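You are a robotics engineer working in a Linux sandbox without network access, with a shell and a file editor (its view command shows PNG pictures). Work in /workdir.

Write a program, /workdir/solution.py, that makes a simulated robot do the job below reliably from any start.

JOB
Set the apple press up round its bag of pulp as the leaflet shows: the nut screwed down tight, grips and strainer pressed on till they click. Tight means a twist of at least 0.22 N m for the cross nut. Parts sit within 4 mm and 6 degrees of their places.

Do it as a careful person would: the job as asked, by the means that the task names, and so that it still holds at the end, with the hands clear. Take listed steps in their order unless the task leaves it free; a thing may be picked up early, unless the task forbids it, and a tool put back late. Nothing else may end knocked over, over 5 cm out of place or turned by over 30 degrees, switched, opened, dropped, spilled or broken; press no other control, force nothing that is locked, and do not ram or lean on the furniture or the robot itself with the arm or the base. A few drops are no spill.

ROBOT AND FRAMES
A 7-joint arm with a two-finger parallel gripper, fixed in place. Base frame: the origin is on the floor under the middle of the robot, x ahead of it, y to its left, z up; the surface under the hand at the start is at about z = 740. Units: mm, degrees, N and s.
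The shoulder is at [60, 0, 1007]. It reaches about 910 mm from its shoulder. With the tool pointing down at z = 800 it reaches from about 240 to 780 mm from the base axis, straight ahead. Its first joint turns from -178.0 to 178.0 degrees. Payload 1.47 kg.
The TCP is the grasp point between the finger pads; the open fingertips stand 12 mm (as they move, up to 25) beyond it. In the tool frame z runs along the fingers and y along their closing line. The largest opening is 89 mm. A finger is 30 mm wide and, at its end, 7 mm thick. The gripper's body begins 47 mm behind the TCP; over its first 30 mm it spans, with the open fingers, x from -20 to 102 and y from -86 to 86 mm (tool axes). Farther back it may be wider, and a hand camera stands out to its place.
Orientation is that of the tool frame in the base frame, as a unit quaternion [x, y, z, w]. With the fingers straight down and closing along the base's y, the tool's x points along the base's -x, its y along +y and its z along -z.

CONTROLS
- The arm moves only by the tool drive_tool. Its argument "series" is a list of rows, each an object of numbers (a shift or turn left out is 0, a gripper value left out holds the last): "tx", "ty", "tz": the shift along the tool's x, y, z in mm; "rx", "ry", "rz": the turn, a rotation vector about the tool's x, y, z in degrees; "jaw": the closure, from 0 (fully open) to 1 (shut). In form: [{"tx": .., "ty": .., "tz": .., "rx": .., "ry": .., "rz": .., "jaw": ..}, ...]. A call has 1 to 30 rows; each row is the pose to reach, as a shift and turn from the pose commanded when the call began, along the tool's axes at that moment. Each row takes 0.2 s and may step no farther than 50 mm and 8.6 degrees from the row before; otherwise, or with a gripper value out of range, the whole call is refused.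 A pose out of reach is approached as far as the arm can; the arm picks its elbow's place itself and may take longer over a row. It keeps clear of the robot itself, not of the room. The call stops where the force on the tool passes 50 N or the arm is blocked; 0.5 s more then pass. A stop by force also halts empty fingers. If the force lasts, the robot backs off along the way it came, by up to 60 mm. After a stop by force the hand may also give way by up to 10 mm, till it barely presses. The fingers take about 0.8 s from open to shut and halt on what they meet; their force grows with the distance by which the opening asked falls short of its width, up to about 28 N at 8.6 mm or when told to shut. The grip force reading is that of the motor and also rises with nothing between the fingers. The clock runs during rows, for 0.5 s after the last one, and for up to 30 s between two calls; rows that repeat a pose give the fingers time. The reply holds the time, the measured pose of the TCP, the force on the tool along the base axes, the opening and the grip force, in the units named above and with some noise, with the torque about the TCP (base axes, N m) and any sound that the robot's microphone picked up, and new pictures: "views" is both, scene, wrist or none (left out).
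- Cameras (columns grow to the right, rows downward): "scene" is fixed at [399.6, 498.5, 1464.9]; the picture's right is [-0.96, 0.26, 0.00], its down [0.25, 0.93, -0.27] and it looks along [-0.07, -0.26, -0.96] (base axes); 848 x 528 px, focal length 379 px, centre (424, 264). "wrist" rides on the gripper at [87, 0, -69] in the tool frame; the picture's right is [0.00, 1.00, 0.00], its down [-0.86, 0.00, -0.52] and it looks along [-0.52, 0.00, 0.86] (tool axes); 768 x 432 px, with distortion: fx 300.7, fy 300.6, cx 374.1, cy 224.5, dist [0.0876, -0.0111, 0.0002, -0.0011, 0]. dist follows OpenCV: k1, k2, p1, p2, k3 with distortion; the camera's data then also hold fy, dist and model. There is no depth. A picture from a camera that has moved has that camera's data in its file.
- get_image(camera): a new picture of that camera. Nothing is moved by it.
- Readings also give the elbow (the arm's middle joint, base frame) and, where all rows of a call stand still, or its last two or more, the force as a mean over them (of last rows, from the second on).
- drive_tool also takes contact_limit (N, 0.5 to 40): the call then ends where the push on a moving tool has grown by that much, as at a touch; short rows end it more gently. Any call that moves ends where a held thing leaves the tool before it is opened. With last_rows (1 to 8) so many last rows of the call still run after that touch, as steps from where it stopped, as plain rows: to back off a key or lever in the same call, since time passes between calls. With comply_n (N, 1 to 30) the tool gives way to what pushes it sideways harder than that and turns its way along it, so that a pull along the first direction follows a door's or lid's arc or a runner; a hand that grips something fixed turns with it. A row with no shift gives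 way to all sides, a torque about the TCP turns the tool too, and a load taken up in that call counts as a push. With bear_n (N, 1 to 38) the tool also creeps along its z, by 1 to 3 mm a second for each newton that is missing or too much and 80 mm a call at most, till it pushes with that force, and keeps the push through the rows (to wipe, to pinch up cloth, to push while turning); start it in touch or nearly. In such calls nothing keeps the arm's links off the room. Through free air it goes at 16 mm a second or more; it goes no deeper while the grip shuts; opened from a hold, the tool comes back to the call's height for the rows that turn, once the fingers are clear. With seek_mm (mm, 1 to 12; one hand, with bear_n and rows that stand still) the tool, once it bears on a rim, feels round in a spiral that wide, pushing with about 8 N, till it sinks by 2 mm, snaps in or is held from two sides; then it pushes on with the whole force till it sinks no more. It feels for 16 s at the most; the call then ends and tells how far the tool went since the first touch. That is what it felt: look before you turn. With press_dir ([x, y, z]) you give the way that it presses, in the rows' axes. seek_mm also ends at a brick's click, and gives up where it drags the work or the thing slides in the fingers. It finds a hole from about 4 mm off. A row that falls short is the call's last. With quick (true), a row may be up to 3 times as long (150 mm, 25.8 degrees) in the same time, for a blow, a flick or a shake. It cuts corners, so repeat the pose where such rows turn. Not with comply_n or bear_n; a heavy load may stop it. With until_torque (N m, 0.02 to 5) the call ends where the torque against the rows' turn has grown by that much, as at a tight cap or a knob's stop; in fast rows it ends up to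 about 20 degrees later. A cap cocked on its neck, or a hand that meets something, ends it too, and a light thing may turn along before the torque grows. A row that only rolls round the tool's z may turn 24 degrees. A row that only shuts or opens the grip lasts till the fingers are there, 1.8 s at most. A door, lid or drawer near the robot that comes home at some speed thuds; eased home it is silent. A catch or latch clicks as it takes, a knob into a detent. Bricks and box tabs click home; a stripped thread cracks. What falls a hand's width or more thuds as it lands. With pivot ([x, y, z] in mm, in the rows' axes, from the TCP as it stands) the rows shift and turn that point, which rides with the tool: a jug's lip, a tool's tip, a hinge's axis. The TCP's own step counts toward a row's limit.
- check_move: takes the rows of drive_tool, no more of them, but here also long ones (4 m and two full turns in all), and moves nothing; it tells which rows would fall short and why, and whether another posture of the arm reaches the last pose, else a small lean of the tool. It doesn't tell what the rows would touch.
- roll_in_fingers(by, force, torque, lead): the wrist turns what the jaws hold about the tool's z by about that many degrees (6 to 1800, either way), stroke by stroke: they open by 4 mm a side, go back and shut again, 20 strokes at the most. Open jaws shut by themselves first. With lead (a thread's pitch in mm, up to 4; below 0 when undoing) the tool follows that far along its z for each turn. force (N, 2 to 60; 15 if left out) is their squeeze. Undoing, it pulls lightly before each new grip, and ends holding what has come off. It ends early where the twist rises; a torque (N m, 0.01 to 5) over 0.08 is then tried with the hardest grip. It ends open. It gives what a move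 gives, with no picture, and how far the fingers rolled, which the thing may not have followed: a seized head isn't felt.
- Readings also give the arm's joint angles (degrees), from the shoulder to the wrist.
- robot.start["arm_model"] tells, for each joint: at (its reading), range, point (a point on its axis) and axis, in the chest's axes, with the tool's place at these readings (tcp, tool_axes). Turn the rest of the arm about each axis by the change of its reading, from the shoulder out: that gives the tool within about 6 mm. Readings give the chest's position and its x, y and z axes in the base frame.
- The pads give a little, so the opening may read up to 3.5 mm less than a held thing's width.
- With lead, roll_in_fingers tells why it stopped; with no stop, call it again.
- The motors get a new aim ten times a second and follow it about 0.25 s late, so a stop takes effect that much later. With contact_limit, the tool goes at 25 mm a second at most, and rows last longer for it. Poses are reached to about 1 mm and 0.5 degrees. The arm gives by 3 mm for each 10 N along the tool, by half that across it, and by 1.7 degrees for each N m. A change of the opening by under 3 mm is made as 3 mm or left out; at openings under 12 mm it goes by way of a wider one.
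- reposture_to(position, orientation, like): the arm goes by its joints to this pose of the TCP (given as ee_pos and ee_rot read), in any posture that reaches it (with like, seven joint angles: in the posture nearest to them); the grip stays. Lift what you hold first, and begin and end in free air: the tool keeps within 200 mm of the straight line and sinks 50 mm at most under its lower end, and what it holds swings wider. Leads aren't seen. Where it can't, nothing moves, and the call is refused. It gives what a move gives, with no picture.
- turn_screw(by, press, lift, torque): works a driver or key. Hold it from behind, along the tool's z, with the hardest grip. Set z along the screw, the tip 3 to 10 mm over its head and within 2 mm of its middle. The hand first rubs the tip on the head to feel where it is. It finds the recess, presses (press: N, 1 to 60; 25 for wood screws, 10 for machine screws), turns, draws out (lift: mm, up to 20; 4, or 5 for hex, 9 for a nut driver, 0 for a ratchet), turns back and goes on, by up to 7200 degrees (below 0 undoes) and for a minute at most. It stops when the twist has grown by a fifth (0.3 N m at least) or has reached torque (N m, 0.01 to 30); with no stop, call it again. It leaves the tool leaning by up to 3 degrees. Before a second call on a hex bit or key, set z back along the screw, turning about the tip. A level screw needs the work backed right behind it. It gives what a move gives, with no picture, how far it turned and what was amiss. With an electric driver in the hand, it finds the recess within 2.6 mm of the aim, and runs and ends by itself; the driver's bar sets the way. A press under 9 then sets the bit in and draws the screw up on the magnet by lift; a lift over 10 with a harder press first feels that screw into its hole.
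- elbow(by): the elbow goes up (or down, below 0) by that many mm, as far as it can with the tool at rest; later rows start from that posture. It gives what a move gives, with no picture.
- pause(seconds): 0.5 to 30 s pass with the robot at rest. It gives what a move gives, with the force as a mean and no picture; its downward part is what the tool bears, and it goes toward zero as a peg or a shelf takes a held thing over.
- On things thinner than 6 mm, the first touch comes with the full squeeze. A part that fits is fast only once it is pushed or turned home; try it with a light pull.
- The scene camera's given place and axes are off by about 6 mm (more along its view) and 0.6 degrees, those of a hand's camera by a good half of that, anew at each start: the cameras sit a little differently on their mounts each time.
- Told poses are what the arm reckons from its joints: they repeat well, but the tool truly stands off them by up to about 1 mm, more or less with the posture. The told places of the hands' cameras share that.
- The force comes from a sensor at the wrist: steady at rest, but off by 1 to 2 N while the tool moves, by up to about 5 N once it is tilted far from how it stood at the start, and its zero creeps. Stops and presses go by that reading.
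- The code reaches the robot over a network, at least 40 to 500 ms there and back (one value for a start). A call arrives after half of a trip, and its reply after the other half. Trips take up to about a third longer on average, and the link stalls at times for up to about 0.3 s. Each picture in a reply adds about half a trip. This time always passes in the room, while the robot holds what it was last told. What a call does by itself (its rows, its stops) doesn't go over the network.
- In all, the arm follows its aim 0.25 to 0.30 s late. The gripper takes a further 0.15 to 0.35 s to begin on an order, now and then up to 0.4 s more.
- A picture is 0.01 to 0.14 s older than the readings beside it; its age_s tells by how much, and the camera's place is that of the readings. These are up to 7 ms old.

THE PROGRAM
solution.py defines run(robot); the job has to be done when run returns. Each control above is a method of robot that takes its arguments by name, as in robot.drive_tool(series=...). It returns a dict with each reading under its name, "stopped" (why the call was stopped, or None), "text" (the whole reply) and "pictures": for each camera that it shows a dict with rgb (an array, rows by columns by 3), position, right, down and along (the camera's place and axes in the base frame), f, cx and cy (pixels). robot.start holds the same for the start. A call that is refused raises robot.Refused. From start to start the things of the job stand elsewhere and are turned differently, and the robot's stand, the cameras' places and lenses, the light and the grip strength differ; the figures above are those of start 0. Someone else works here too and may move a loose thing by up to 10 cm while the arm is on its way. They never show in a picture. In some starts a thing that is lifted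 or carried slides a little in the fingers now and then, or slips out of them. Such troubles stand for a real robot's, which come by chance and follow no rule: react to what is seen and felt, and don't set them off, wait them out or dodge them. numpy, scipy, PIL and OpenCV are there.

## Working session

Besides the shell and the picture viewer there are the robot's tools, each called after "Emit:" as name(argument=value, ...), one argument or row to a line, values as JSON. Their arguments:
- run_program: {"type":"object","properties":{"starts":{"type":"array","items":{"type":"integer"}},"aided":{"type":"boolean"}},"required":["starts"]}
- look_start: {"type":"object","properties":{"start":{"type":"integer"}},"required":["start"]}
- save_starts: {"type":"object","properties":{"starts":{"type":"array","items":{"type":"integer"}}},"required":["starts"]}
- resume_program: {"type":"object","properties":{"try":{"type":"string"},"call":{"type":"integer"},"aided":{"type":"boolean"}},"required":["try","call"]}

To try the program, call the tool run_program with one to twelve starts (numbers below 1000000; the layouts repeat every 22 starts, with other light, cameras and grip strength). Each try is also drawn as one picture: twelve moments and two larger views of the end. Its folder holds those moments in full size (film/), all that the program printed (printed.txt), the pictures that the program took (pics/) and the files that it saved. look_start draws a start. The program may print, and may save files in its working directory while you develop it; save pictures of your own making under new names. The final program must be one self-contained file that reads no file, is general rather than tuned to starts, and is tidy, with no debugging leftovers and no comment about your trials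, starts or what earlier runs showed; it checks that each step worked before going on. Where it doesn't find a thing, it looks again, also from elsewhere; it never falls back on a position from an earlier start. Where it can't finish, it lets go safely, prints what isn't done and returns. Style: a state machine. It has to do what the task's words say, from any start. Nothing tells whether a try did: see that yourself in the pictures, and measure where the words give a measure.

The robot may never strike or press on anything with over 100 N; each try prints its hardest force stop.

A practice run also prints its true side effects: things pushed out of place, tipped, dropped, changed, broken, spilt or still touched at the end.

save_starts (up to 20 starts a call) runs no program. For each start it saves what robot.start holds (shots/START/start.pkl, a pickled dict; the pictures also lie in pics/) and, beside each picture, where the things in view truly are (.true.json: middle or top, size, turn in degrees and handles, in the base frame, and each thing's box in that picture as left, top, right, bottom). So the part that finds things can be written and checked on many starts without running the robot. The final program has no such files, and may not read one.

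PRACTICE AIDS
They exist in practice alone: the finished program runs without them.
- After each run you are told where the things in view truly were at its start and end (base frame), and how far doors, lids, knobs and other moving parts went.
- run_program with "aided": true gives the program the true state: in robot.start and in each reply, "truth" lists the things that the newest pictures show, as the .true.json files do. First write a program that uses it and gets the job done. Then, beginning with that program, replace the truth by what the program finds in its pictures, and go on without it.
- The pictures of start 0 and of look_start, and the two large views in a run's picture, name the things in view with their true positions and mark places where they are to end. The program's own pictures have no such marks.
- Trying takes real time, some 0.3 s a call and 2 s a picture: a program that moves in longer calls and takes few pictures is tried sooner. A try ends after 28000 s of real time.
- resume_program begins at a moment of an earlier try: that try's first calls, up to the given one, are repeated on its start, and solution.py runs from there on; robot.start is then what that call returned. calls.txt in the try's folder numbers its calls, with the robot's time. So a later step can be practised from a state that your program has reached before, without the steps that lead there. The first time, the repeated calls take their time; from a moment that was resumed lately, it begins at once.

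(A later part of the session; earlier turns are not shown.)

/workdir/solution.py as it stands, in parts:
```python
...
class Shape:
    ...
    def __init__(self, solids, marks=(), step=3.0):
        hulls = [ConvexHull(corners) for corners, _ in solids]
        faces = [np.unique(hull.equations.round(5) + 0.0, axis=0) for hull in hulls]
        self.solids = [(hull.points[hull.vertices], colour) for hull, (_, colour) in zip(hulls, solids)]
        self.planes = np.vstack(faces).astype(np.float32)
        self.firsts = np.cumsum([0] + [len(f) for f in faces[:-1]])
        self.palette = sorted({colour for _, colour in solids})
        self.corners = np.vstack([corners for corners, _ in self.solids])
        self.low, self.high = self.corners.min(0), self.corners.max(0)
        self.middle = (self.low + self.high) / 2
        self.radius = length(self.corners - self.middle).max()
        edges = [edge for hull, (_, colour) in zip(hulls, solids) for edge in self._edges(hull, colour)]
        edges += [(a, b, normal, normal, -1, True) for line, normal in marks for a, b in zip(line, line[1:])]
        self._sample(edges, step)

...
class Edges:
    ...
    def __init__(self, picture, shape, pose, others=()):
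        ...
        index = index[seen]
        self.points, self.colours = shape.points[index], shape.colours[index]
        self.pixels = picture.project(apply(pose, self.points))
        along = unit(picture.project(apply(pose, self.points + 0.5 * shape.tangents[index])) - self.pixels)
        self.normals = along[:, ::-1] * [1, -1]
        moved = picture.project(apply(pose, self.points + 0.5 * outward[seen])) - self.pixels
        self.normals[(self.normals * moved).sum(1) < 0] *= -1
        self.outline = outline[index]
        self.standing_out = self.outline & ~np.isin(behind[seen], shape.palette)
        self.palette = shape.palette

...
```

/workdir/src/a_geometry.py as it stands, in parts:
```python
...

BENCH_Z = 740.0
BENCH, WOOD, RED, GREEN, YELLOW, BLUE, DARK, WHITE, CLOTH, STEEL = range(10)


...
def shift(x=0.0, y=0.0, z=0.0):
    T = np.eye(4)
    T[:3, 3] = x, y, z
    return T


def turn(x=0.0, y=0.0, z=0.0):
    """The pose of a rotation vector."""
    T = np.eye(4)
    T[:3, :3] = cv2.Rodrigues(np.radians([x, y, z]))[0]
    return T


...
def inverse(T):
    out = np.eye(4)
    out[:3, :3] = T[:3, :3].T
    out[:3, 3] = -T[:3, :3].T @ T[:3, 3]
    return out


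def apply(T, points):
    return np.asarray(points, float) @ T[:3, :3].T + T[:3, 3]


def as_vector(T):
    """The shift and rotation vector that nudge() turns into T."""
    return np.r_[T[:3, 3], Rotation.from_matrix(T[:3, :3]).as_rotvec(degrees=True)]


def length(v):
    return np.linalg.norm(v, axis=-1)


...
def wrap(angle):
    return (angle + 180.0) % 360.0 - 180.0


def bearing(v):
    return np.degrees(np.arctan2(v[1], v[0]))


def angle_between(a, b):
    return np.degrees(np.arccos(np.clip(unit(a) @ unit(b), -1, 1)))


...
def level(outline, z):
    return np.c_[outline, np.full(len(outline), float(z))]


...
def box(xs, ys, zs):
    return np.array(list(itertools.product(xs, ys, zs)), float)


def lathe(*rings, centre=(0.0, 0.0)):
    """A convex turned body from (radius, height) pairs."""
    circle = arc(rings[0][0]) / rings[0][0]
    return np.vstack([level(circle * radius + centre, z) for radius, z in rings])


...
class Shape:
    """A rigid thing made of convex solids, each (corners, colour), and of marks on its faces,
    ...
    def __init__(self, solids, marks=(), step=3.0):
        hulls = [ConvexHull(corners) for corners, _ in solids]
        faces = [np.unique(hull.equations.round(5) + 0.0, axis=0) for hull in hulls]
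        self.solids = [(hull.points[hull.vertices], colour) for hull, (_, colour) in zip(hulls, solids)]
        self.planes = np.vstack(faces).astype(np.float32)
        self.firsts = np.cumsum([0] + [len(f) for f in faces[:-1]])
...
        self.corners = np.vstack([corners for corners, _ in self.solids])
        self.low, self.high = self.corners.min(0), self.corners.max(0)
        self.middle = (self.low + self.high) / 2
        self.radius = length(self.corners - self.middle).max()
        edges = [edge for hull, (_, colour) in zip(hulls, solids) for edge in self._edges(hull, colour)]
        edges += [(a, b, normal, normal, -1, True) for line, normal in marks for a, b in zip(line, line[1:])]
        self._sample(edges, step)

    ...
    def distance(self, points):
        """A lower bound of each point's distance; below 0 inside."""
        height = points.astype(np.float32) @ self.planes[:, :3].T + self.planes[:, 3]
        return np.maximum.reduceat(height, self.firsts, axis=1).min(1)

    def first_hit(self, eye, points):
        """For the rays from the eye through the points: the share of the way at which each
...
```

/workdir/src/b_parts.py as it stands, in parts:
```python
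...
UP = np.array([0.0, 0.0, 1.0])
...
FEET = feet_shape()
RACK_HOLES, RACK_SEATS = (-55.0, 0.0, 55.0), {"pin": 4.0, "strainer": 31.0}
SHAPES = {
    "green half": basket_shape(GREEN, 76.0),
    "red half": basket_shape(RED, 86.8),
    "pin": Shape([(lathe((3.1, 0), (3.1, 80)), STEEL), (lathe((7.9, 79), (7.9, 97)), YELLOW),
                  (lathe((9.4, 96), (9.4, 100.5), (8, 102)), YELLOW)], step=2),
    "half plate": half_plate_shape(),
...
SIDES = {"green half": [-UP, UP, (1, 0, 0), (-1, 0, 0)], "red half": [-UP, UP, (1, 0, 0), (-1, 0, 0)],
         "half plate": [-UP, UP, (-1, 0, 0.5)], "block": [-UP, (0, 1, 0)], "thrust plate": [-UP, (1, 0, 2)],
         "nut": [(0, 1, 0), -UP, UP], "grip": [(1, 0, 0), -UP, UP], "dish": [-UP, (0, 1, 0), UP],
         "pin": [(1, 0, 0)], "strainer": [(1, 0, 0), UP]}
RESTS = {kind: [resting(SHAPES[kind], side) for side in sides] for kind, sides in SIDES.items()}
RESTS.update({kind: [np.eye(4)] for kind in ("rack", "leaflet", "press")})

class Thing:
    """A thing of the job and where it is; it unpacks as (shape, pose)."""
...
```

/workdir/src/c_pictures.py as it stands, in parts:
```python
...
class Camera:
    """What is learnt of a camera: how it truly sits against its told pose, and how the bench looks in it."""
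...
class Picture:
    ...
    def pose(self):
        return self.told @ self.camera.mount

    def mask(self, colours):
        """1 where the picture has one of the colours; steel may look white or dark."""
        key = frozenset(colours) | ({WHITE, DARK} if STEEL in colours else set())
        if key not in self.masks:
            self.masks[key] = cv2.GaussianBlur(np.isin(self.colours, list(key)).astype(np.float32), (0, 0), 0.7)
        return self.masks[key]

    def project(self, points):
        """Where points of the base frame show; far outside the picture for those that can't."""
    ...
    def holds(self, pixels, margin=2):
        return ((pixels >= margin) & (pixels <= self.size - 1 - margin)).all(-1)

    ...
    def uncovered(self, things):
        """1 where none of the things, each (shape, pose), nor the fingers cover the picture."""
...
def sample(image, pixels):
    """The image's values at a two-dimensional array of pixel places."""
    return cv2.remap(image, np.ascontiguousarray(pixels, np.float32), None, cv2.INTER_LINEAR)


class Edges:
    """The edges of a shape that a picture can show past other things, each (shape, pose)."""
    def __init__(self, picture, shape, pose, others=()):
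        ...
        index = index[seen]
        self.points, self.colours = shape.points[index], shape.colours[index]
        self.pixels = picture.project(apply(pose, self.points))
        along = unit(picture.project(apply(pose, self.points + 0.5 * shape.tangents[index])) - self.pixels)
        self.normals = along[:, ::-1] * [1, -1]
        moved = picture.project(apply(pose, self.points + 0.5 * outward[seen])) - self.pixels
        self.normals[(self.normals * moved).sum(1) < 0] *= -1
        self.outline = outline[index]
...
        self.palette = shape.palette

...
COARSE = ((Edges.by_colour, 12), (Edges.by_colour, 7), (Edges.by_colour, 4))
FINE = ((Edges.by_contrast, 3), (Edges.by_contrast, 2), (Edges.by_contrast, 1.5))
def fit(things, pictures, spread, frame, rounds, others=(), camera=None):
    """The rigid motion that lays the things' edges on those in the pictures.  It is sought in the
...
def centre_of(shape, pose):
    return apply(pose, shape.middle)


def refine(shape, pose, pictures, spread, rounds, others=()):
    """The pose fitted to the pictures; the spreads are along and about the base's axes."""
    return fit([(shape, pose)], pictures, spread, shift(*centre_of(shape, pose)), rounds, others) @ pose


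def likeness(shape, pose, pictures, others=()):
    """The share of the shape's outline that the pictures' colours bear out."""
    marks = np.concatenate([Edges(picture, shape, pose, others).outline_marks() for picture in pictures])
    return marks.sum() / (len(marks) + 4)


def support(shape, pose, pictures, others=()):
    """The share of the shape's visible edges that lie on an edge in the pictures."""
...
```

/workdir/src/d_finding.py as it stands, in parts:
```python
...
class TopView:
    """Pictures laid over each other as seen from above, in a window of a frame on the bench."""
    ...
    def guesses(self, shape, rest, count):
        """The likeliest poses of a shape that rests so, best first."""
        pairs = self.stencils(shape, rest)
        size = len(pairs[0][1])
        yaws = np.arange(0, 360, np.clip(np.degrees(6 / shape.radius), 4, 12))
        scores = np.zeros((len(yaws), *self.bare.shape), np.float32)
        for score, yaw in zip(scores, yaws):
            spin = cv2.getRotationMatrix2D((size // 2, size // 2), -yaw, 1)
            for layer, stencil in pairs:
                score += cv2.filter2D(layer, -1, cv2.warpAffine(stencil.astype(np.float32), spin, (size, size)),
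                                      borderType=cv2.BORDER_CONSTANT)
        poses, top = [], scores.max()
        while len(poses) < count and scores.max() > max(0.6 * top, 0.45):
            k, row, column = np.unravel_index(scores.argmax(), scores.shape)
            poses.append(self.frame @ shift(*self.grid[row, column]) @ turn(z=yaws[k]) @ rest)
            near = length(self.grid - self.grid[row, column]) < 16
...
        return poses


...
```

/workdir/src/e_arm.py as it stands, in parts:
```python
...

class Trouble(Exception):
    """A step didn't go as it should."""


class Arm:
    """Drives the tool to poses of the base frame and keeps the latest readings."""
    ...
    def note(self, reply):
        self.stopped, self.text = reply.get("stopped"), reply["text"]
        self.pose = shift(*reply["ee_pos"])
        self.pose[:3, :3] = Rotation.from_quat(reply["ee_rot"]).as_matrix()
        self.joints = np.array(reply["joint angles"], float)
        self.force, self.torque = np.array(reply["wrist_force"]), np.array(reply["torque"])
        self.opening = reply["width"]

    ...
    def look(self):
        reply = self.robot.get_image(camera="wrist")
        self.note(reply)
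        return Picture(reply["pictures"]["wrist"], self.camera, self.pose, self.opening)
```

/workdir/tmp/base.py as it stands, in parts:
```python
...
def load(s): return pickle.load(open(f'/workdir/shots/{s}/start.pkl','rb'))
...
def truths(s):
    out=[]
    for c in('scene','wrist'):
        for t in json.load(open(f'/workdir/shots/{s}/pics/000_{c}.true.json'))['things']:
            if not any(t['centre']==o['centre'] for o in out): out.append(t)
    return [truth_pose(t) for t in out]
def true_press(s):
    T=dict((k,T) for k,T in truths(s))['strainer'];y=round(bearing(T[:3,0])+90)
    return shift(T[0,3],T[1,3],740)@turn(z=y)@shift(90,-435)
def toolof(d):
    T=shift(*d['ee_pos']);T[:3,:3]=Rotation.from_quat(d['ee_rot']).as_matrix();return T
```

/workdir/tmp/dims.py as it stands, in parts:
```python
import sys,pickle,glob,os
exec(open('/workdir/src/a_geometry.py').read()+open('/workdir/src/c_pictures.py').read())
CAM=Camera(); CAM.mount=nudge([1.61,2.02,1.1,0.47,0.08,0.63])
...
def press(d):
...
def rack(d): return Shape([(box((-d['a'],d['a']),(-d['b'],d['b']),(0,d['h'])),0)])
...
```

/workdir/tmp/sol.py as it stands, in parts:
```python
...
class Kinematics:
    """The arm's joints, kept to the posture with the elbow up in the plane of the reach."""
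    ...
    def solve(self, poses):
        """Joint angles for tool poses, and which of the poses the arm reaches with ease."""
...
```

```bash
cd /workdir && python3 - <<'E'
p='src/a_geometry.py';s=open(p).read()
s=s.replace("self.palette = sorted({colour for _, colour in solids})","self.palette = sorted({colour for _, colour in solids} - {STEEL}) or [STEEL]")
s=s.replace("BENCH_Z = 740.0\n","BENCH_Z = 740.0\nBENCH, WOOD, RED, GREEN, YELLOW, BLUE, DARK, WHITE, CLOTH, STEEL = range(10)\n")
open(p,'w').write(s)
p='src/b_parts.py';s=open(p).read()
s=s.replace("BENCH, WOOD, RED, GREEN, YELLOW, BLUE, DARK, WHITE, CLOTH, STEEL = range(10)\n","")
open(p,'w').write(s)
p='src/c_pictures.py';s=open(p).read()
s=s.replace("self.standing_out = self.outline & ~np.isin(behind[seen], shape.palette)","self.standing_out = self.outline & np.isin(self.colours, shape.palette) & ~np.isin(behind[seen], shape.palette)")
open(p,'w').write(s)
p='src/d_finding.py';s=open(p).read()
s=s.replace("""            scores[:, near] *= (np.abs(wrap(yaws - yaws[k])) > 30)[:, None]""","""            scores[:, near] *= (np.abs(wrap(2 * (yaws - yaws[k]))) > 60)[:, None]""")
open(p,'w').write(s)
E
cd tmp; cat > tl.py <<'E'
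from base import *
for s in (3,35):
    L=pickle.load(open(f'/workdir/runs/008_start{s}/survey.pkl','rb'));cam=Camera()
    P=[Picture(p,cam,T,o) for p,T,o,_ in L];press=Thing('press',true_press(s))
    tv=TopView(P,press.pose,(-300,-600),(400,610),[press])
    print([as_vector(inverse(press.pose)@g).round() for g in tv.guesses(SHAPES['leaflet'],np.eye(4),4)])
    T=press.pose@shift(242,-360)@turn(z=-4);print(likeness(SHAPES['leaflet'],T,P),list(tv.layers))
    cv2.imwrite(f'l{s}.png',np.hstack([l*255 for l in tv.layers.values()][:6]+[(tv.bare+1)*127]))
E
OMP_NUM_THREADS=1 python3 tl.py; python3 -c "
import cv2,numpy as np;cv2.imwrite('a.png',np.vstack([cv2.imread('l3.png'),cv2.imread('l35.png')]))"
```

```text
[array([ 210., -345.,    0.,    0.,    0.,  176.]), array([ 210., -327.,    0.,    0.,    0.,  180.]), array([ 195., -339.,    0.,    0.,    0.,  172.]), array([ 213., -309.,    0.,    0.,    0.,  176.])]
0.06956083290701215 [(np.int64(7), 248), (np.int64(7), 214), (np.int64(7), 181), (np.int64(7), 148), (np.int64(7), 115), (np.int64(7), 81), (np.int64(7), 50), (np.int64(7), 18)]
[array([ 261., -363.,    0.,    0.,    0.,    4.]), array([ 255., -348.,    0.,    0.,    0.,    0.]), array([ 255., -330.,    0.,    0.,    0.,    0.]), array([ 204., -309.,    0.,    0.,    0.,  160.])]
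0.19219786583542908 [(np.int64(7), 248), (np.int64(7), 214), (np.int64(7), 181), (np.int64(7), 148), (np.int64(7), 115), (np.int64(7), 81), (np.int64(7), 50), (np.int64(7), 18)][ WARN:0@6.846] global loadsave.cpp:1063 imwrite_ Unsupported depth image for selected encoder is fallbacked to CV_8U.
```

View /workdir/tmp/a.png

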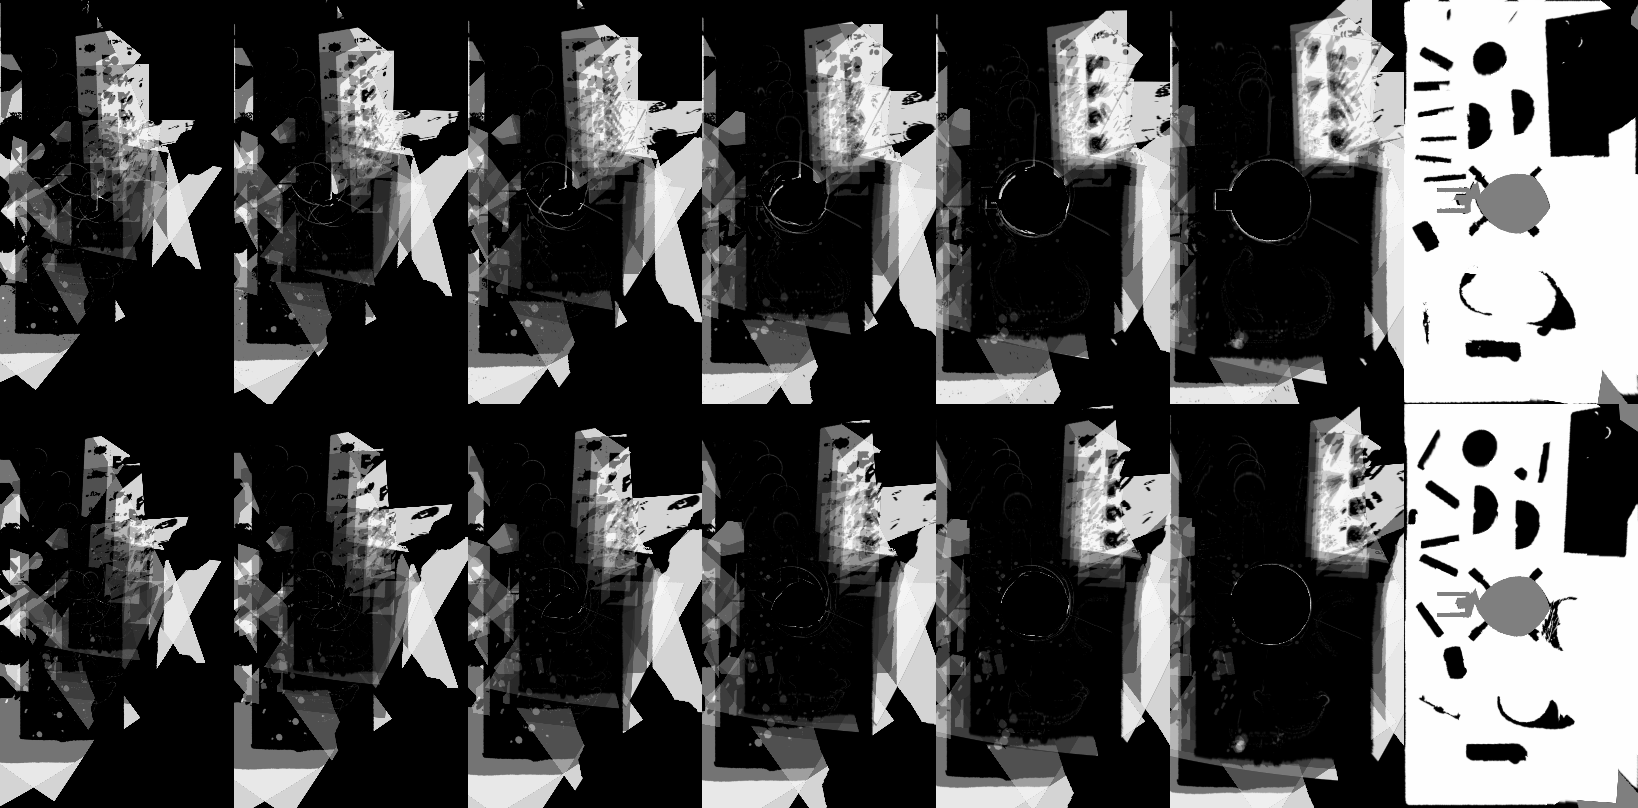

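```bash
cd /workdir && python3 - <<'E'
p='src/b_parts.py';s=open(p).read()
import re
s=re.sub(r'    "leaflet": Shape.*\n','',s)
s=s.replace('("rack", "leaflet", "press")','("rack", "press")')
s=s.replace('"block": [-UP, (0, 1, 0)]','"block": [-UP, (0, 1, 0), (1, 0, 0)]')
open(p,'w').write(s)
E
cat > src/d_finding.py <<'E'


# ---------------------------------------------------------------- finding things

ON_BENCH = np.array([8.0, 8.0, 0.5, 0.3, 0.3, 8.0])
LOOSE = np.array([3.0, 3.0, 2.0, 3.0, 3.0, 4.0])
STOCK = {"green half": 1, "red half": 1, "rack": 1, "half plate": 2, "block": 6, "thrust plate": 1, "dish": 1,
         "nut": 1, "pin": 2, "strainer": 1, "grip": 2}


class TopView:
    """Pictures laid over each other as seen from above, in a window of a frame on the bench."""
    CELL = 3.0

    def __init__(self, pictures, frame, low, high, known=()):
        self.pictures, self.frame, self.layers = pictures, frame, {}
        self.grid = np.dstack(np.meshgrid(*[np.arange(a, b, self.CELL) for a, b in zip(low, high)]))
        self.free = [picture.uncovered(known) for picture in pictures]
        bench, seen = self.views(BENCH, 0.0)
        self.bare = 2 * (bench * seen).max(0) - seen.max(0)

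    def views(self, colour, z):
        """For each picture: where the level z shows this colour, and where it shows at all."""
        points = apply(self.frame, np.dstack([self.grid, np.full(self.grid.shape[:2], z)]))
        places = [picture.project(points) for picture in self.pictures]
        return (np.array([sample(picture.mask([colour]), at) for picture, at in zip(self.pictures, places)]),
                np.array([sample(free, at) for free, at in zip(self.free, places)]))

    def share(self, colour, z):
        """How well the pictures agree on a colour at a level."""
        if (colour, z) not in self.layers:
            shown, seen = self.views(colour, z)
            self.layers[colour, z] = (shown * seen).sum(0) / (seen.sum(0) + 0.2)
        return self.layers[colour, z]

    def largest_patch(self, cells, narrowest):
        """The places of the largest patch of these cells, without its narrow parts."""
        size = int(narrowest / self.CELL)
        cells = cv2.morphologyEx(cells.astype(np.uint8), cv2.MORPH_OPEN, np.ones((size, size), np.uint8))
        count, labels, stats, _ = cv2.connectedComponentsWithStats(cells)
        return self.grid[labels == (1 + stats[1:, cv2.CC_STAT_AREA].argmax() if count > 1 else -1)]

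    def stencils(self, shape, rest):
        """Pairs of a layer and the stencil that a shape in this resting pose would fill in it."""
        count = int(shape.radius / self.CELL) + 6
        side = np.arange(-count, count + 1) * self.CELL
        floor = level(np.dstack(np.meshgrid(side, side)).reshape(-1, 2), 0)
        share, colours = shape.first_hit(apply(inverse(rest), 8000 * UP), apply(inverse(rest), floor))
        heights = np.where(share < 1, 8000 * (1 - share), -1).reshape(len(side), -1)
        colours, covered = colours.reshape(heights.shape), heights > 0
        bands = np.floor((heights.max() - heights) / max(7, heights.max() / 8))
        groups = [covered & (colours == colour) & (bands == band) for colour in shape.palette for band in range(9)]
        groups = [group for group in groups if group.sum() > 0.025 * covered.sum()]
        total = sum(np.sqrt(group.sum()) for group in groups)
        pairs = [(self.share(colours[group][0], round(heights[group].mean())), group / np.sqrt(group.sum()) / total)
                 for group in groups]
        away = cv2.distanceTransform((~covered).astype(np.uint8), cv2.DIST_L2, 3) * self.CELL
        rim = (away > 3) & (away < 13)
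        return pairs + [(self.bare, 0.25 * (rim / rim.sum() - covered / covered.sum()))]

    def guesses(self, shape, rest, count):
        """The likeliest poses of a shape that rests so, best first."""
        pairs = self.stencils(shape, rest)
        size = len(pairs[0][1])
        yaws = np.arange(0, 360, np.clip(np.degrees(6 / shape.radius), 4, 12))
        scores = np.zeros((len(yaws), *self.bare.shape), np.float32)
        for score, yaw in zip(scores, yaws):
            spin = cv2.getRotationMatrix2D((size // 2, size // 2), -yaw, 1)
            for layer, stencil in pairs:
                score += cv2.filter2D(layer, -1, cv2.warpAffine(stencil.astype(np.float32), spin, (size, size)),
                                      borderType=cv2.BORDER_CONSTANT)
        poses, top = [], scores.max()
        while len(poses) < count and scores.max() > max(0.6 * top, 0.4):
            k, row, column = np.unravel_index(scores.argmax(), scores.shape)
            poses.append(self.frame @ shift(*self.grid[row, column]) @ turn(z=yaws[k]) @ rest)
            near = length(self.grid - self.grid[row, column]) < max(16, 0.5 * shape.radius)
            scores[:, near] *= (np.abs(wrap(2 * (yaws - yaws[k]))) > 60)[:, None]
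        return poses


def nearest(pictures, point, count=4):
    """The pictures that show a point best."""
    def cost(picture):
        pixel = picture.project(point)
        return length(picture.pose[:3, 3] - point) + 0.4 * length(pixel - picture.centre) + 1e3 * ~picture.holds(pixel)
    return sorted(pictures, key=cost)[:count]


def overlap(thing, other):
    """Whether two things reach well into each other."""
    for (shape, pose), (body, place) in ((thing, other), (other, thing)):
        cores = [0.5 * (corners + corners.mean(0)) for corners, _ in shape.solids]
        if (body.distance(apply(inverse(place) @ pose, np.vstack(cores))) < -2.5).mean() > 0.06:
            return True
    return False


def best_fit(kind, guess, pictures, others, spread=ON_BENCH):
    """A rating and a thing: the guess, or the guess turned end for end, fitted to the pictures."""
    centre = centre_of(SHAPES[kind], guess)
    pictures, rated = nearest(pictures, centre), []
    for flip in (0, 180) if kind in ("grip", "strainer", "nut") and abs(guess[2, 2]) < 0.7 else (0,):
        pose = shift(*centre) @ turn(z=flip) @ shift(*-centre) @ guess
        thing = Thing(kind, refine(SHAPES[kind], pose, pictures, spread, COARSE + FINE, others))
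        rated.append((likeness(*thing, pictures, others), support(*thing, pictures, others), thing))
    rating, _, thing = max(rated, key=lambda entry: entry[0] + entry[1])
    return rating, thing


class Site:
    """What is known of the bench: the press, what stands round it, and where the parts are."""
    LIKELY = 0.5

    def __init__(self, press, pictures, shoulder):
        self.press, self.loose, self.fitted = press, [], []
        self.fixtures = [(FEET, press.pose)]
        view = TopView(pictures, press.pose, (-700, -850), (700, 850), [press])
        bench = view.largest_patch(view.bare > 0.5, 15)
        if len(bench) < 5000:
            raise Trouble("the bench isn't in view")
        self.low, self.high = np.percentile(bench, [0.2, 99.8], axis=0)
        inside = ((view.grid > self.low) & (view.grid < self.high)).all(-1)
        hidden = view.largest_patch(inside & (view.bare < -0.5), 130)
        if len(hidden):
            foot = hidden[ConvexHull(hidden).vertices]
            leaflet = np.r_[level(foot, 0), level(foot + [140, 0], 270)]
            self.fixtures.append((Shape([(leaflet, WHITE)], step=12), press.pose))
        (front, right), (back, left) = self.low, self.high
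        walls = [box((back, back + 300), (-900, 900), (0, 900)), box((-900, 900), (left, left + 300), (0, 900)),
                 box((front, back), (right - 400, right - 130), (0, 300))]
        self.bounds = [(Shape([(wall, WHITE)], step=100), press.pose) for wall in walls]
        self.bounds.append((Shape([(lathe((75, -400), (75, 60)), WHITE)], step=20), shift(*shoulder)))

    @property
    def bench_z(self):
        return self.press.pose[2, 3]

    @property
    def assembly(self):
        return [self.press, *self.fitted]

    def things(self, *but):
        return [thing for thing in [*self.assembly, *self.loose, *self.fixtures] if not any(thing is b for b in but)]

    def missing(self, kind):
        return STOCK[kind] - sum(thing.kind == kind for thing in self.loose + self.fitted)

    def search(self, kinds, pictures, around=None, every_side=False):
        """Looks in the pictures for missing things of these kinds, all over the bench or around a point."""
        low, high = self.low, self.high
        if around is not None:
            middle = apply(inverse(self.press.pose), around)[:2]
            low, high = np.maximum(low, middle - 240), np.minimum(high, middle + 240)
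        for kind in kinds:
            if not self.missing(kind):
                continue
            known, view = self.things(), TopView(pictures, self.press.pose, low, high, self.things())
            rests = RESTS[kind] if every_side else RESTS[kind][:USUAL_SIDES.get(kind, 1)]
            guesses = [pose for rest in rests for pose in view.guesses(SHAPES[kind], rest, 2 * self.missing(kind) + 2)]
            guesses += [rack.pose @ shift(x, 0, RACK_SEATS[kind]) for rack in self.loose for x in RACK_HOLES
                        if rack.kind == "rack" and kind in RACK_SEATS]
            rated = sorted((best_fit(kind, pose, pictures, known) for pose in guesses), key=lambda pair: -pair[0])
            for rating, thing in rated:
                if rating > self.LIKELY and self.missing(kind) and not any(overlap(thing, o) for o in self.things()):
                    thing.rating = rating
                    self.loose.append(thing)
E
python3 - <<'E'
p='/workdir/src/b_parts.py';s=open(p).read()
s=s.replace('RESTS = {kind:','USUAL_SIDES = {"nut": 2, "grip": 2, "pin": 0, "strainer": 0}\nRESTS = {kind:')
open(p,'w').write(s)
p='/workdir/src/e_arm.py';s=open(p).read()
s=s.replace('''class Trouble(Exception):
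    """A step didn't go as it should."""


''','')
s=s.replace('''        reply = self.robot.get_image(camera="wrist")
        self.note(reply)
        return Picture(reply["pictures"]["wrist"], self.camera, self.pose, self.opening)''','''        return Picture(self.robot.get_image(camera="wrist")["pictures"]["wrist"], self.camera, self.pose, self.opening)''')
open(p,'w').write(s)
p='/workdir/src/a_geometry.py';s=open(p).read()
s=s.replace('''range(10)
''','''range(10)


class Trouble(Exception):
    """A step didn't go as it should."""
''',1)
open(p,'w').write(s)
E
cd tmp; cat > tf.py <<'E'
from base import *
def draw(pic,things,scale=1):
    im=cv2.resize(pic.rgb.astype(np.uint8),None,fx=scale,fy=scale,interpolation=cv2.INTER_CUBIC)
    for k,t in enumerate(things):
        e=Edges(pic,*t,[o for o in things if o is not t])
        for p in e.pixels: cv2.circle(im,tuple(((p+.5)*scale-.5).round().astype(int)),1 if scale>2 else 0,(255,0,255),-1)
    return im
if __name__=='__main__':
  for s in map(int,sys.argv[1:]):
    L=pickle.load(open(f'/workdir/runs/008_start{s}/survey.pkl','rb'));cam=Camera()
    P=[Picture(p,cam,T,o) for p,T,o,_ in L];t0=time.time()
    press=Thing('press',true_press(s))
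    press.pose=fit([press],P,(8,8,2,.01,.01,6),press.pose,COARSE+FINE+FINE[1:],camera=cam)@press.pose
    site=Site(press,P,np.array([60,0,1007.]));site.search(STOCK,P);TR=truths(s);out=[]
    print(s,site.low.round(),site.high.round(),site.fixtures[-1][0].low.round(),'t%.1f'%(time.time()-t0),{k:site.missing(k) for k in STOCK if site.missing(k)})
    for t in site.loose:
        c=[(length(centre_of(t.shape,T)-t.centre),T) for k,T in TR if k==t.kind]
        d,T=min(c,key=lambda x:x[0]) if c else (99,None)
        out.append(t.kind[:3]+' %.2f'%t.rating+('/%.0f/%.0f'%(d,angle_between(T[:3,2],t.pose[:3,2])) if d<90 else ''))
    print('  ',*out,sep=', ');pickle.dump(site,open(f'site{s}.pkl','wb'))
E
(OMP_NUM_THREADS=1 python3 tf.py 3 7 > o1.txt & OMP_NUM_THREADS=1 python3 tf.py 8 19 35 >o2.txt; wait); cat o1.txt o2.txt; python3 - <<'E'
from base import *
import json
print([(s,round(length(true_press(s)[:2,3]-[60,0])),round(length(apply(true_press(s),[-214,0,0])[:2]-[60,0]))) for s in range(22)])
L=pickle.load(open('/workdir/runs/008_start3/survey.pkl','rb'));print({k:v for k,v in L[2][0].items() if k!='rgb'}, L[2][1].round(4));print(load(0)['arm_model']['range'])
E
```

```text
3 [-295. -595.] [395. 590.] [ 128. -562.    0.] t19.6 {'pin': 2, 'strainer': 1}
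  , gre 0.74/5/0, red 0.73/5/0, rac 0.66, hal 0.86/4/0, hal 0.86/5/0, blo 0.87/3/0, blo 0.85/4/0, blo 0.83/3/0, blo 0.83/3/0, blo 0.81/3/0, blo 0.77/4/0, thr 0.96/4/0, dis 0.70/3/0, nut 0.70/4/0, gri 0.93, gri 0.91
7 [-295. -598.] [401. 593.] [ 149. -559.    0.] t21.0 {'pin': 2, 'strainer': 1}
  , gre 0.70/2/0, red 0.74/1/0, rac 0.68, hal 0.84/2/0, hal 0.80/3/0, blo 0.85/3/0, blo 0.83/4/0, blo 0.82/2/0, blo 0.82/3/0, blo 0.81/3/0, blo 0.78/2/0, thr 0.97/2/0, dis 0.75/2/0, nut 0.76/9/90, gri 0.89, gri 0.85
8 [-295. -595.] [398. 596.] [ 182. -520.    0.] t20.5 {'pin': 2, 'strainer': 1}
  , gre 0.73/3/0, red 0.63/3/0, rac 0.68, hal 0.85/3/0, hal 0.84/2/0, blo 0.89/2/0, blo 0.87/3/0, blo 0.83/4/0, blo 0.82/3/0, blo 0.78/5/0, blo 0.78/5/0, thr 0.94/4/0, dis 0.82/3/0, nut 0.57/2/1, gri 0.92, gri 0.86
19 [-295. -598.] [401. 593.] [ 179. -496.    0.] t20.2 {'pin': 2, 'strainer': 1}
  , gre 0.76/3/0, red 0.69/2/0, rac 0.72, hal 0.85/2/0, hal 0.82/2/0, blo 0.88/1/0, blo 0.87/2/0, blo 0.86/3/0, blo 0.85/1/0, blo 0.81/2/0, blo 0.80/2/0, thr 0.97/1/0, dis 0.86/2/0, nut 0.75/3/0, gri 0.92, gri 0.81
35 [-295. -598.] [398. 593.] [ 179. -493.    0.] t25.5 {'pin': 2, 'strainer': 1}
  , gre 0.77/3/0, red 0.72/1/0, rac 0.70, hal 0.86/2/0, hal 0.86/2/0, blo 0.89/1/0, blo 0.87/3/0, blo 0.87/1/0, blo 0.87/2/0, blo 0.86/2/0, blo 0.85/2/0, thr 0.97/2/0, dis 0.73/2/0, nut 0.80/3/0, gri 0.93, gri 0.83
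[(0, 543, 329), (1, 543, 329), (2, 478, 266), (3, 550, 341), (4, 437, 234), (5, 475, 261), (6, 477, 265), (7, 544, 331), (8, 437, 234), (9, 425, 211), (10, 551, 341), (11, 425, 211), (12, 593, 379), (13, 544, 331), (14, 475, 261), (15, 535, 327), (16, 428, 216), (17, 425, 211), (18, 428, 217), (19, 492, 278), (20, 485, 279), (21, 477, 265)]
{'position': array([ 329.8,  317.3, 1276.9]), 'right': array([ 0.7587, -0.6515,  0.0027]), 'down': array([-0.6469, -0.7539, -0.1146]), 'along': array([ 0.0767,  0.0851, -0.9934]), 'f': 300.7, 'cx': 374.1, 'cy': 224.5, 'fy': 300.6, 'dist': array([ 0.0876, -0.0111,  0.0002, -0.0011,  0.    ]), 'model': 'radial', 'age_s': 0.027} [[ 5.122e-01  7.596e-01  4.008e-01  3.134e+02]
 [ 6.015e-01 -6.503e-01  4.640e-01  2.981e+02]
 [ 6.131e-01  3.400e-03 -7.900e-01  1.169e+03]
 [ 0.000e+00  0.000e+00  0.000e+00  1.000e+00]]
[[-175.0, 175.0], [-116.0, 118.0], [-175.0, 175.0], [-3.0, 181.0], [-175.0, 175.0], [-95.0, 178.0], [-175.0, 175.0]]
```

```bash
cd /workdir/tmp; cat > tn.py <<'E'
from tf import *
out=[]
for s in range(22):
    T=[t for c in('scene','wrist') for t in json.load(open(f'/workdir/shots/{s}/pics/000_{c}.true.json'))['things'] if t['name']=='cross nut']
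    if T: out.append((s,T[0]['tilt'],T[0]['foot_top_z']))
print(out)
rows=[]
for s in (7,8):
    L=pickle.load(open(f'/workdir/runs/008_start{s}/survey.pkl','rb'));cam=Camera()
    P=[Picture(p,cam,T,o) for p,T,o,_ in L];site=pickle.load(open(f'site{s}.pkl','rb'));press=site.press
    press.pose=fit([press],P,(8,8,2,.01,.01,6),press.pose,COARSE+FINE+FINE[1:],camera=cam)@press.pose
    nut=[t for t in site.loose if t.kind=='nut'][0];known=site.things(nut)
    tv=TopView(P,press.pose,site.low,site.high,known)
    for r in RESTS['nut']:
        for g in tv.guesses(SHAPES['nut'],r,2):
            l,t=best_fit('nut',g,P,known);print(s,t.pose[:3,2].round(2),t.centre.round(),'%.2f %.2f'%(l,support(*t,nearest(P,t.centre),known)))
    row=[]
    for p in nearest(P,nut.centre):
        x,y=(p.project(nut.centre)*4).astype(int);im=cv2.copyMakeBorder(draw(p,[nut],4),200,200,200,200,0);row.append(im[y:y+400,x:x+400])
    rows.append(np.hstack(row))
cv2.imwrite('a.png',np.vstack(rows)[...,::-1])
E
OMP_NUM_THREADS=1 python3 tn.py
```

```text
[(0, 90, [740.0, 770.0]), (1, 90, [740.0, 770.0]), (2, 90, [740.0, 770.0]), (3, 0, [740.0, 780.0]), (4, 90, [740.0, 770.0]), (5, 90, [740.0, 770.0]), (6, 90, [740.0, 770.0]), (7, 90, [740.0, 770.0]), (8, 90, [740.0, 770.0]), (9, 90, [740.0, 770.0]), (10, 90, [740.0, 770.0]), (11, 90, [740.0, 770.0]), (12, 90, [740.0, 770.0]), (13, 90, [740.0, 770.0]), (15, 90, [740.0, 770.0]), (16, 90, [740.0, 770.0]), (17, 90, [740.0, 770.0]), (18, 90, [740.0, 770.0]), (19, 90, [740.0, 770.0]), (20, 90, [740.0, 770.0]), (21, 90, [740.0, 770.0])]
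7 [0.3  0.95 0.  ] [220. 810. 757.] 0.70 0.47
7 [0.69 0.72 0.  ] [697. 703. 757.] 0.34 0.22
7 [-0.  0.  1.] [218. 807. 762.] 0.76 0.33
7 [-0.  0.  1.] [693. 700. 762.] 0.38 0.21
7 [-0. -0. -1.] [220. 795. 762.] 0.55 0.25
7 [ 0.  0. -1.] [685. 684. 762.] 0.31 0.19
8 [-0.83  0.56 -0.  ] [273. 176. 757.] 0.57 0.48
8 [ 1. -0.  0.] [ 890. -157.  758.] 0.50 0.27
8 [0. 0. 1.] [277. 174. 763.] 0.54 0.34
8 [-0. -0.  1.] [301. 208. 763.] 0.27 0.19
8 [-0.  0. -1.] [198.  -1. 763.] 0.29 0.16
8 [ 0.  0. -1.] [198. -37. 763.] 0.31 0.18
```

View /workdir/tmp/a.png

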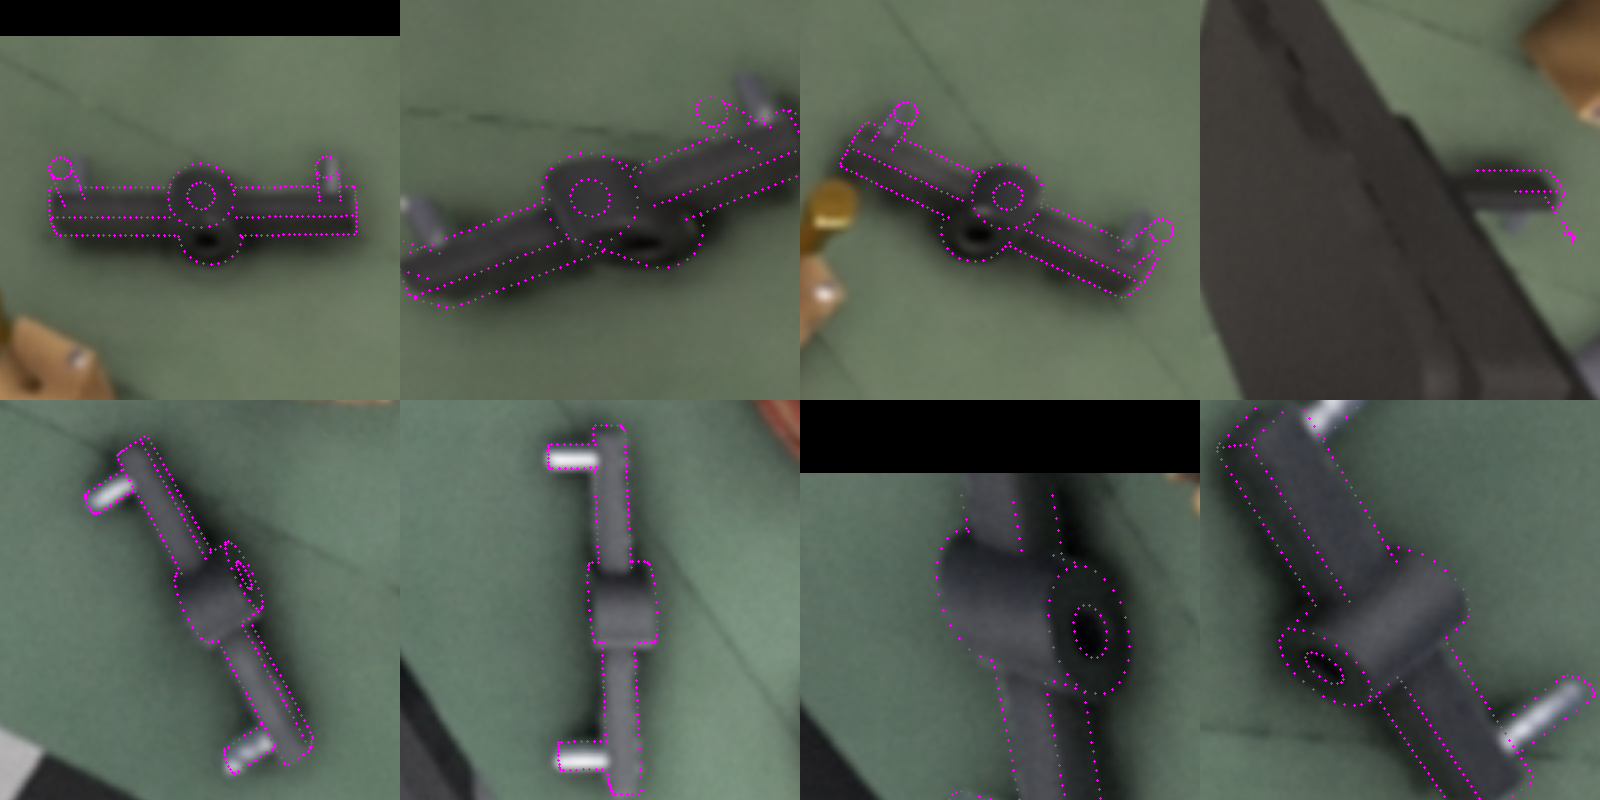

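```bash
cd /workdir/tmp; python3 - <<'E'
from base import *
for s in range(22):
    d=load(s);K=Kinematics(d);q,ok=K.solve(toolof(d));print(s,np.round(d['ee_pos']),np.round(d['joint angles']),q[0].round(),ok[0],round(bearing(true_press(s)[:2,3]-[60,0])))
E
tail -5 ../runs/008_start5/printed.txt; cat ../runs/008_start3/calls.txt | head -8
```

```text
0 [ 345.  340. 1178.] [  49.   -3.    1.   85.    0.   98. -130.] [  50.   -3.    0.   85.    0.   98. -130.] True 44
1 [ 391.   10. 1120.] [  70.  -44.  -42.  116.  -28.   99. -147.] [   2.  -27.    0.  118.    0.   90. -178.] False 44
2 [ 430. -276. 1135.] [-31.  -2.  -6.  91.  -0.  90. 143.] [-37.  -2.   0.  91.  -0.  90. 143.] True -6
3 [ 382.   63. 1195.] [  87.  -41.  -41.   99.  -28.  111. -137.] [  11.  -23.    0.  101.   -0.  102. -169.] False 55
4 [ 379.   94. 1139.] [  71.  -36.  -35.  113.  -20.   97. -142.] [  16.  -26.    0.  114.    0.   93. -164.] True -13
5 [ 372.  -70. 1139.] [-89. -50.  41. 113.  32. 106. 130.] [-13. -29.   0. 115.   0.  93. 167.] True 0
6 [ 299.  116. 1208.] [  62.  -37.  -19.  106.  -12.  109. -137.] [  26.  -33.    0.  106.    0.  107. -154.] True 6
7 [ 321.  320. 1171.] [  50.   -9.    0.   93.    0.   96. -129.] [  51.   -9.    0.   93.    0.   96. -129.] True 49
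8 [ 319.   30. 1202.] [  60.  -43.  -26.  107.  -19.  112. -146.] [   7.  -34.    0.  108.   -0.  106. -173.] False -13
9 [ 374.  -56. 1168.] [-89. -48.  40. 107.  31. 110. 133.] [-10. -27.   0. 109.  -0.  98. 170.] False 0
10 [  53.  385. 1209.] [ 90. -12.   0.  89.   0. 103. -89.] [ 91. -12.   0.  89.   0. 103. -89.] True 54
11 [ 338. -115. 1127.] [-86. -47.  36. 118.  26. 102. 126.] [-22. -33.   0. 120.  -0.  92. 158.] True 0
12 [ 320.   10. 1206.] [-83. -55.  32. 104.  31. 123. 134.] [   2.  -34.    0.  107.   -0.  107. -178.] False 44
13 [ 195.  357. 1197.] [  69.  -13.    0.   93.    0.  100. -111.] [  69.  -13.    0.   93.    0.  100. -111.] True 49
14 [ 365. -170. 1145.] [-37. -23.   6. 110.   2.  93. 148.] [-29. -23.   0. 110.  -0.  93. 151.] True 0
15 [ 401.  -79. 1147.] [-90. -43.  46. 107.  30. 104. 135.] [-13. -22.   0. 109.  -0.  93. 167.] True -11
16 [ 284.  149. 1187.] [  56.  -36.  -12.  111.   -8.  104. -136.] [  34.  -34.    0.  111.   -0.  103. -147.] True 6
17 [ 368.   38. 1114.] [  67.  -44.  -36.  120.  -25.   98. -144.] [   7.  -31.    0.  122.   -0.   90. -173.] False 0
18 [ 265. -352. 1134.] [-58. -12.  -1. 103.  -0.  90. 120.] [-60. -12.   0. 102.  -0.  90. 120.] True -7
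19 [ 433. -162. 1147.] [-46. -13.  19. 100.   4.  92. 153.] [-24. -12.   0. 100.   0.  92. 156.] True -44
20 [ 304.  102. 1190.] [  65.  -40.  -22.  110.  -14.  107. -137.] [  23.  -35.    0.  111.   -0.  104. -157.] True 12
21 [ 268. -348. 1178.] [-59. -10.  -0.  93.   0.  97. 121.] [-59. -10.   0.  93.   0.  97. 121.] True 6
           ~~~~~~~~~~~~^^
Refused: it found no way there; nothing moved
1 0.1 s get_image
2 4.0 s reposture_to
3 4.2 s get_image
4 7.3 s drive_tool
5 7.5 s get_image
6 10.6 s drive_tool
7 10.8 s get_image
8 13.9 s drive_tool
```

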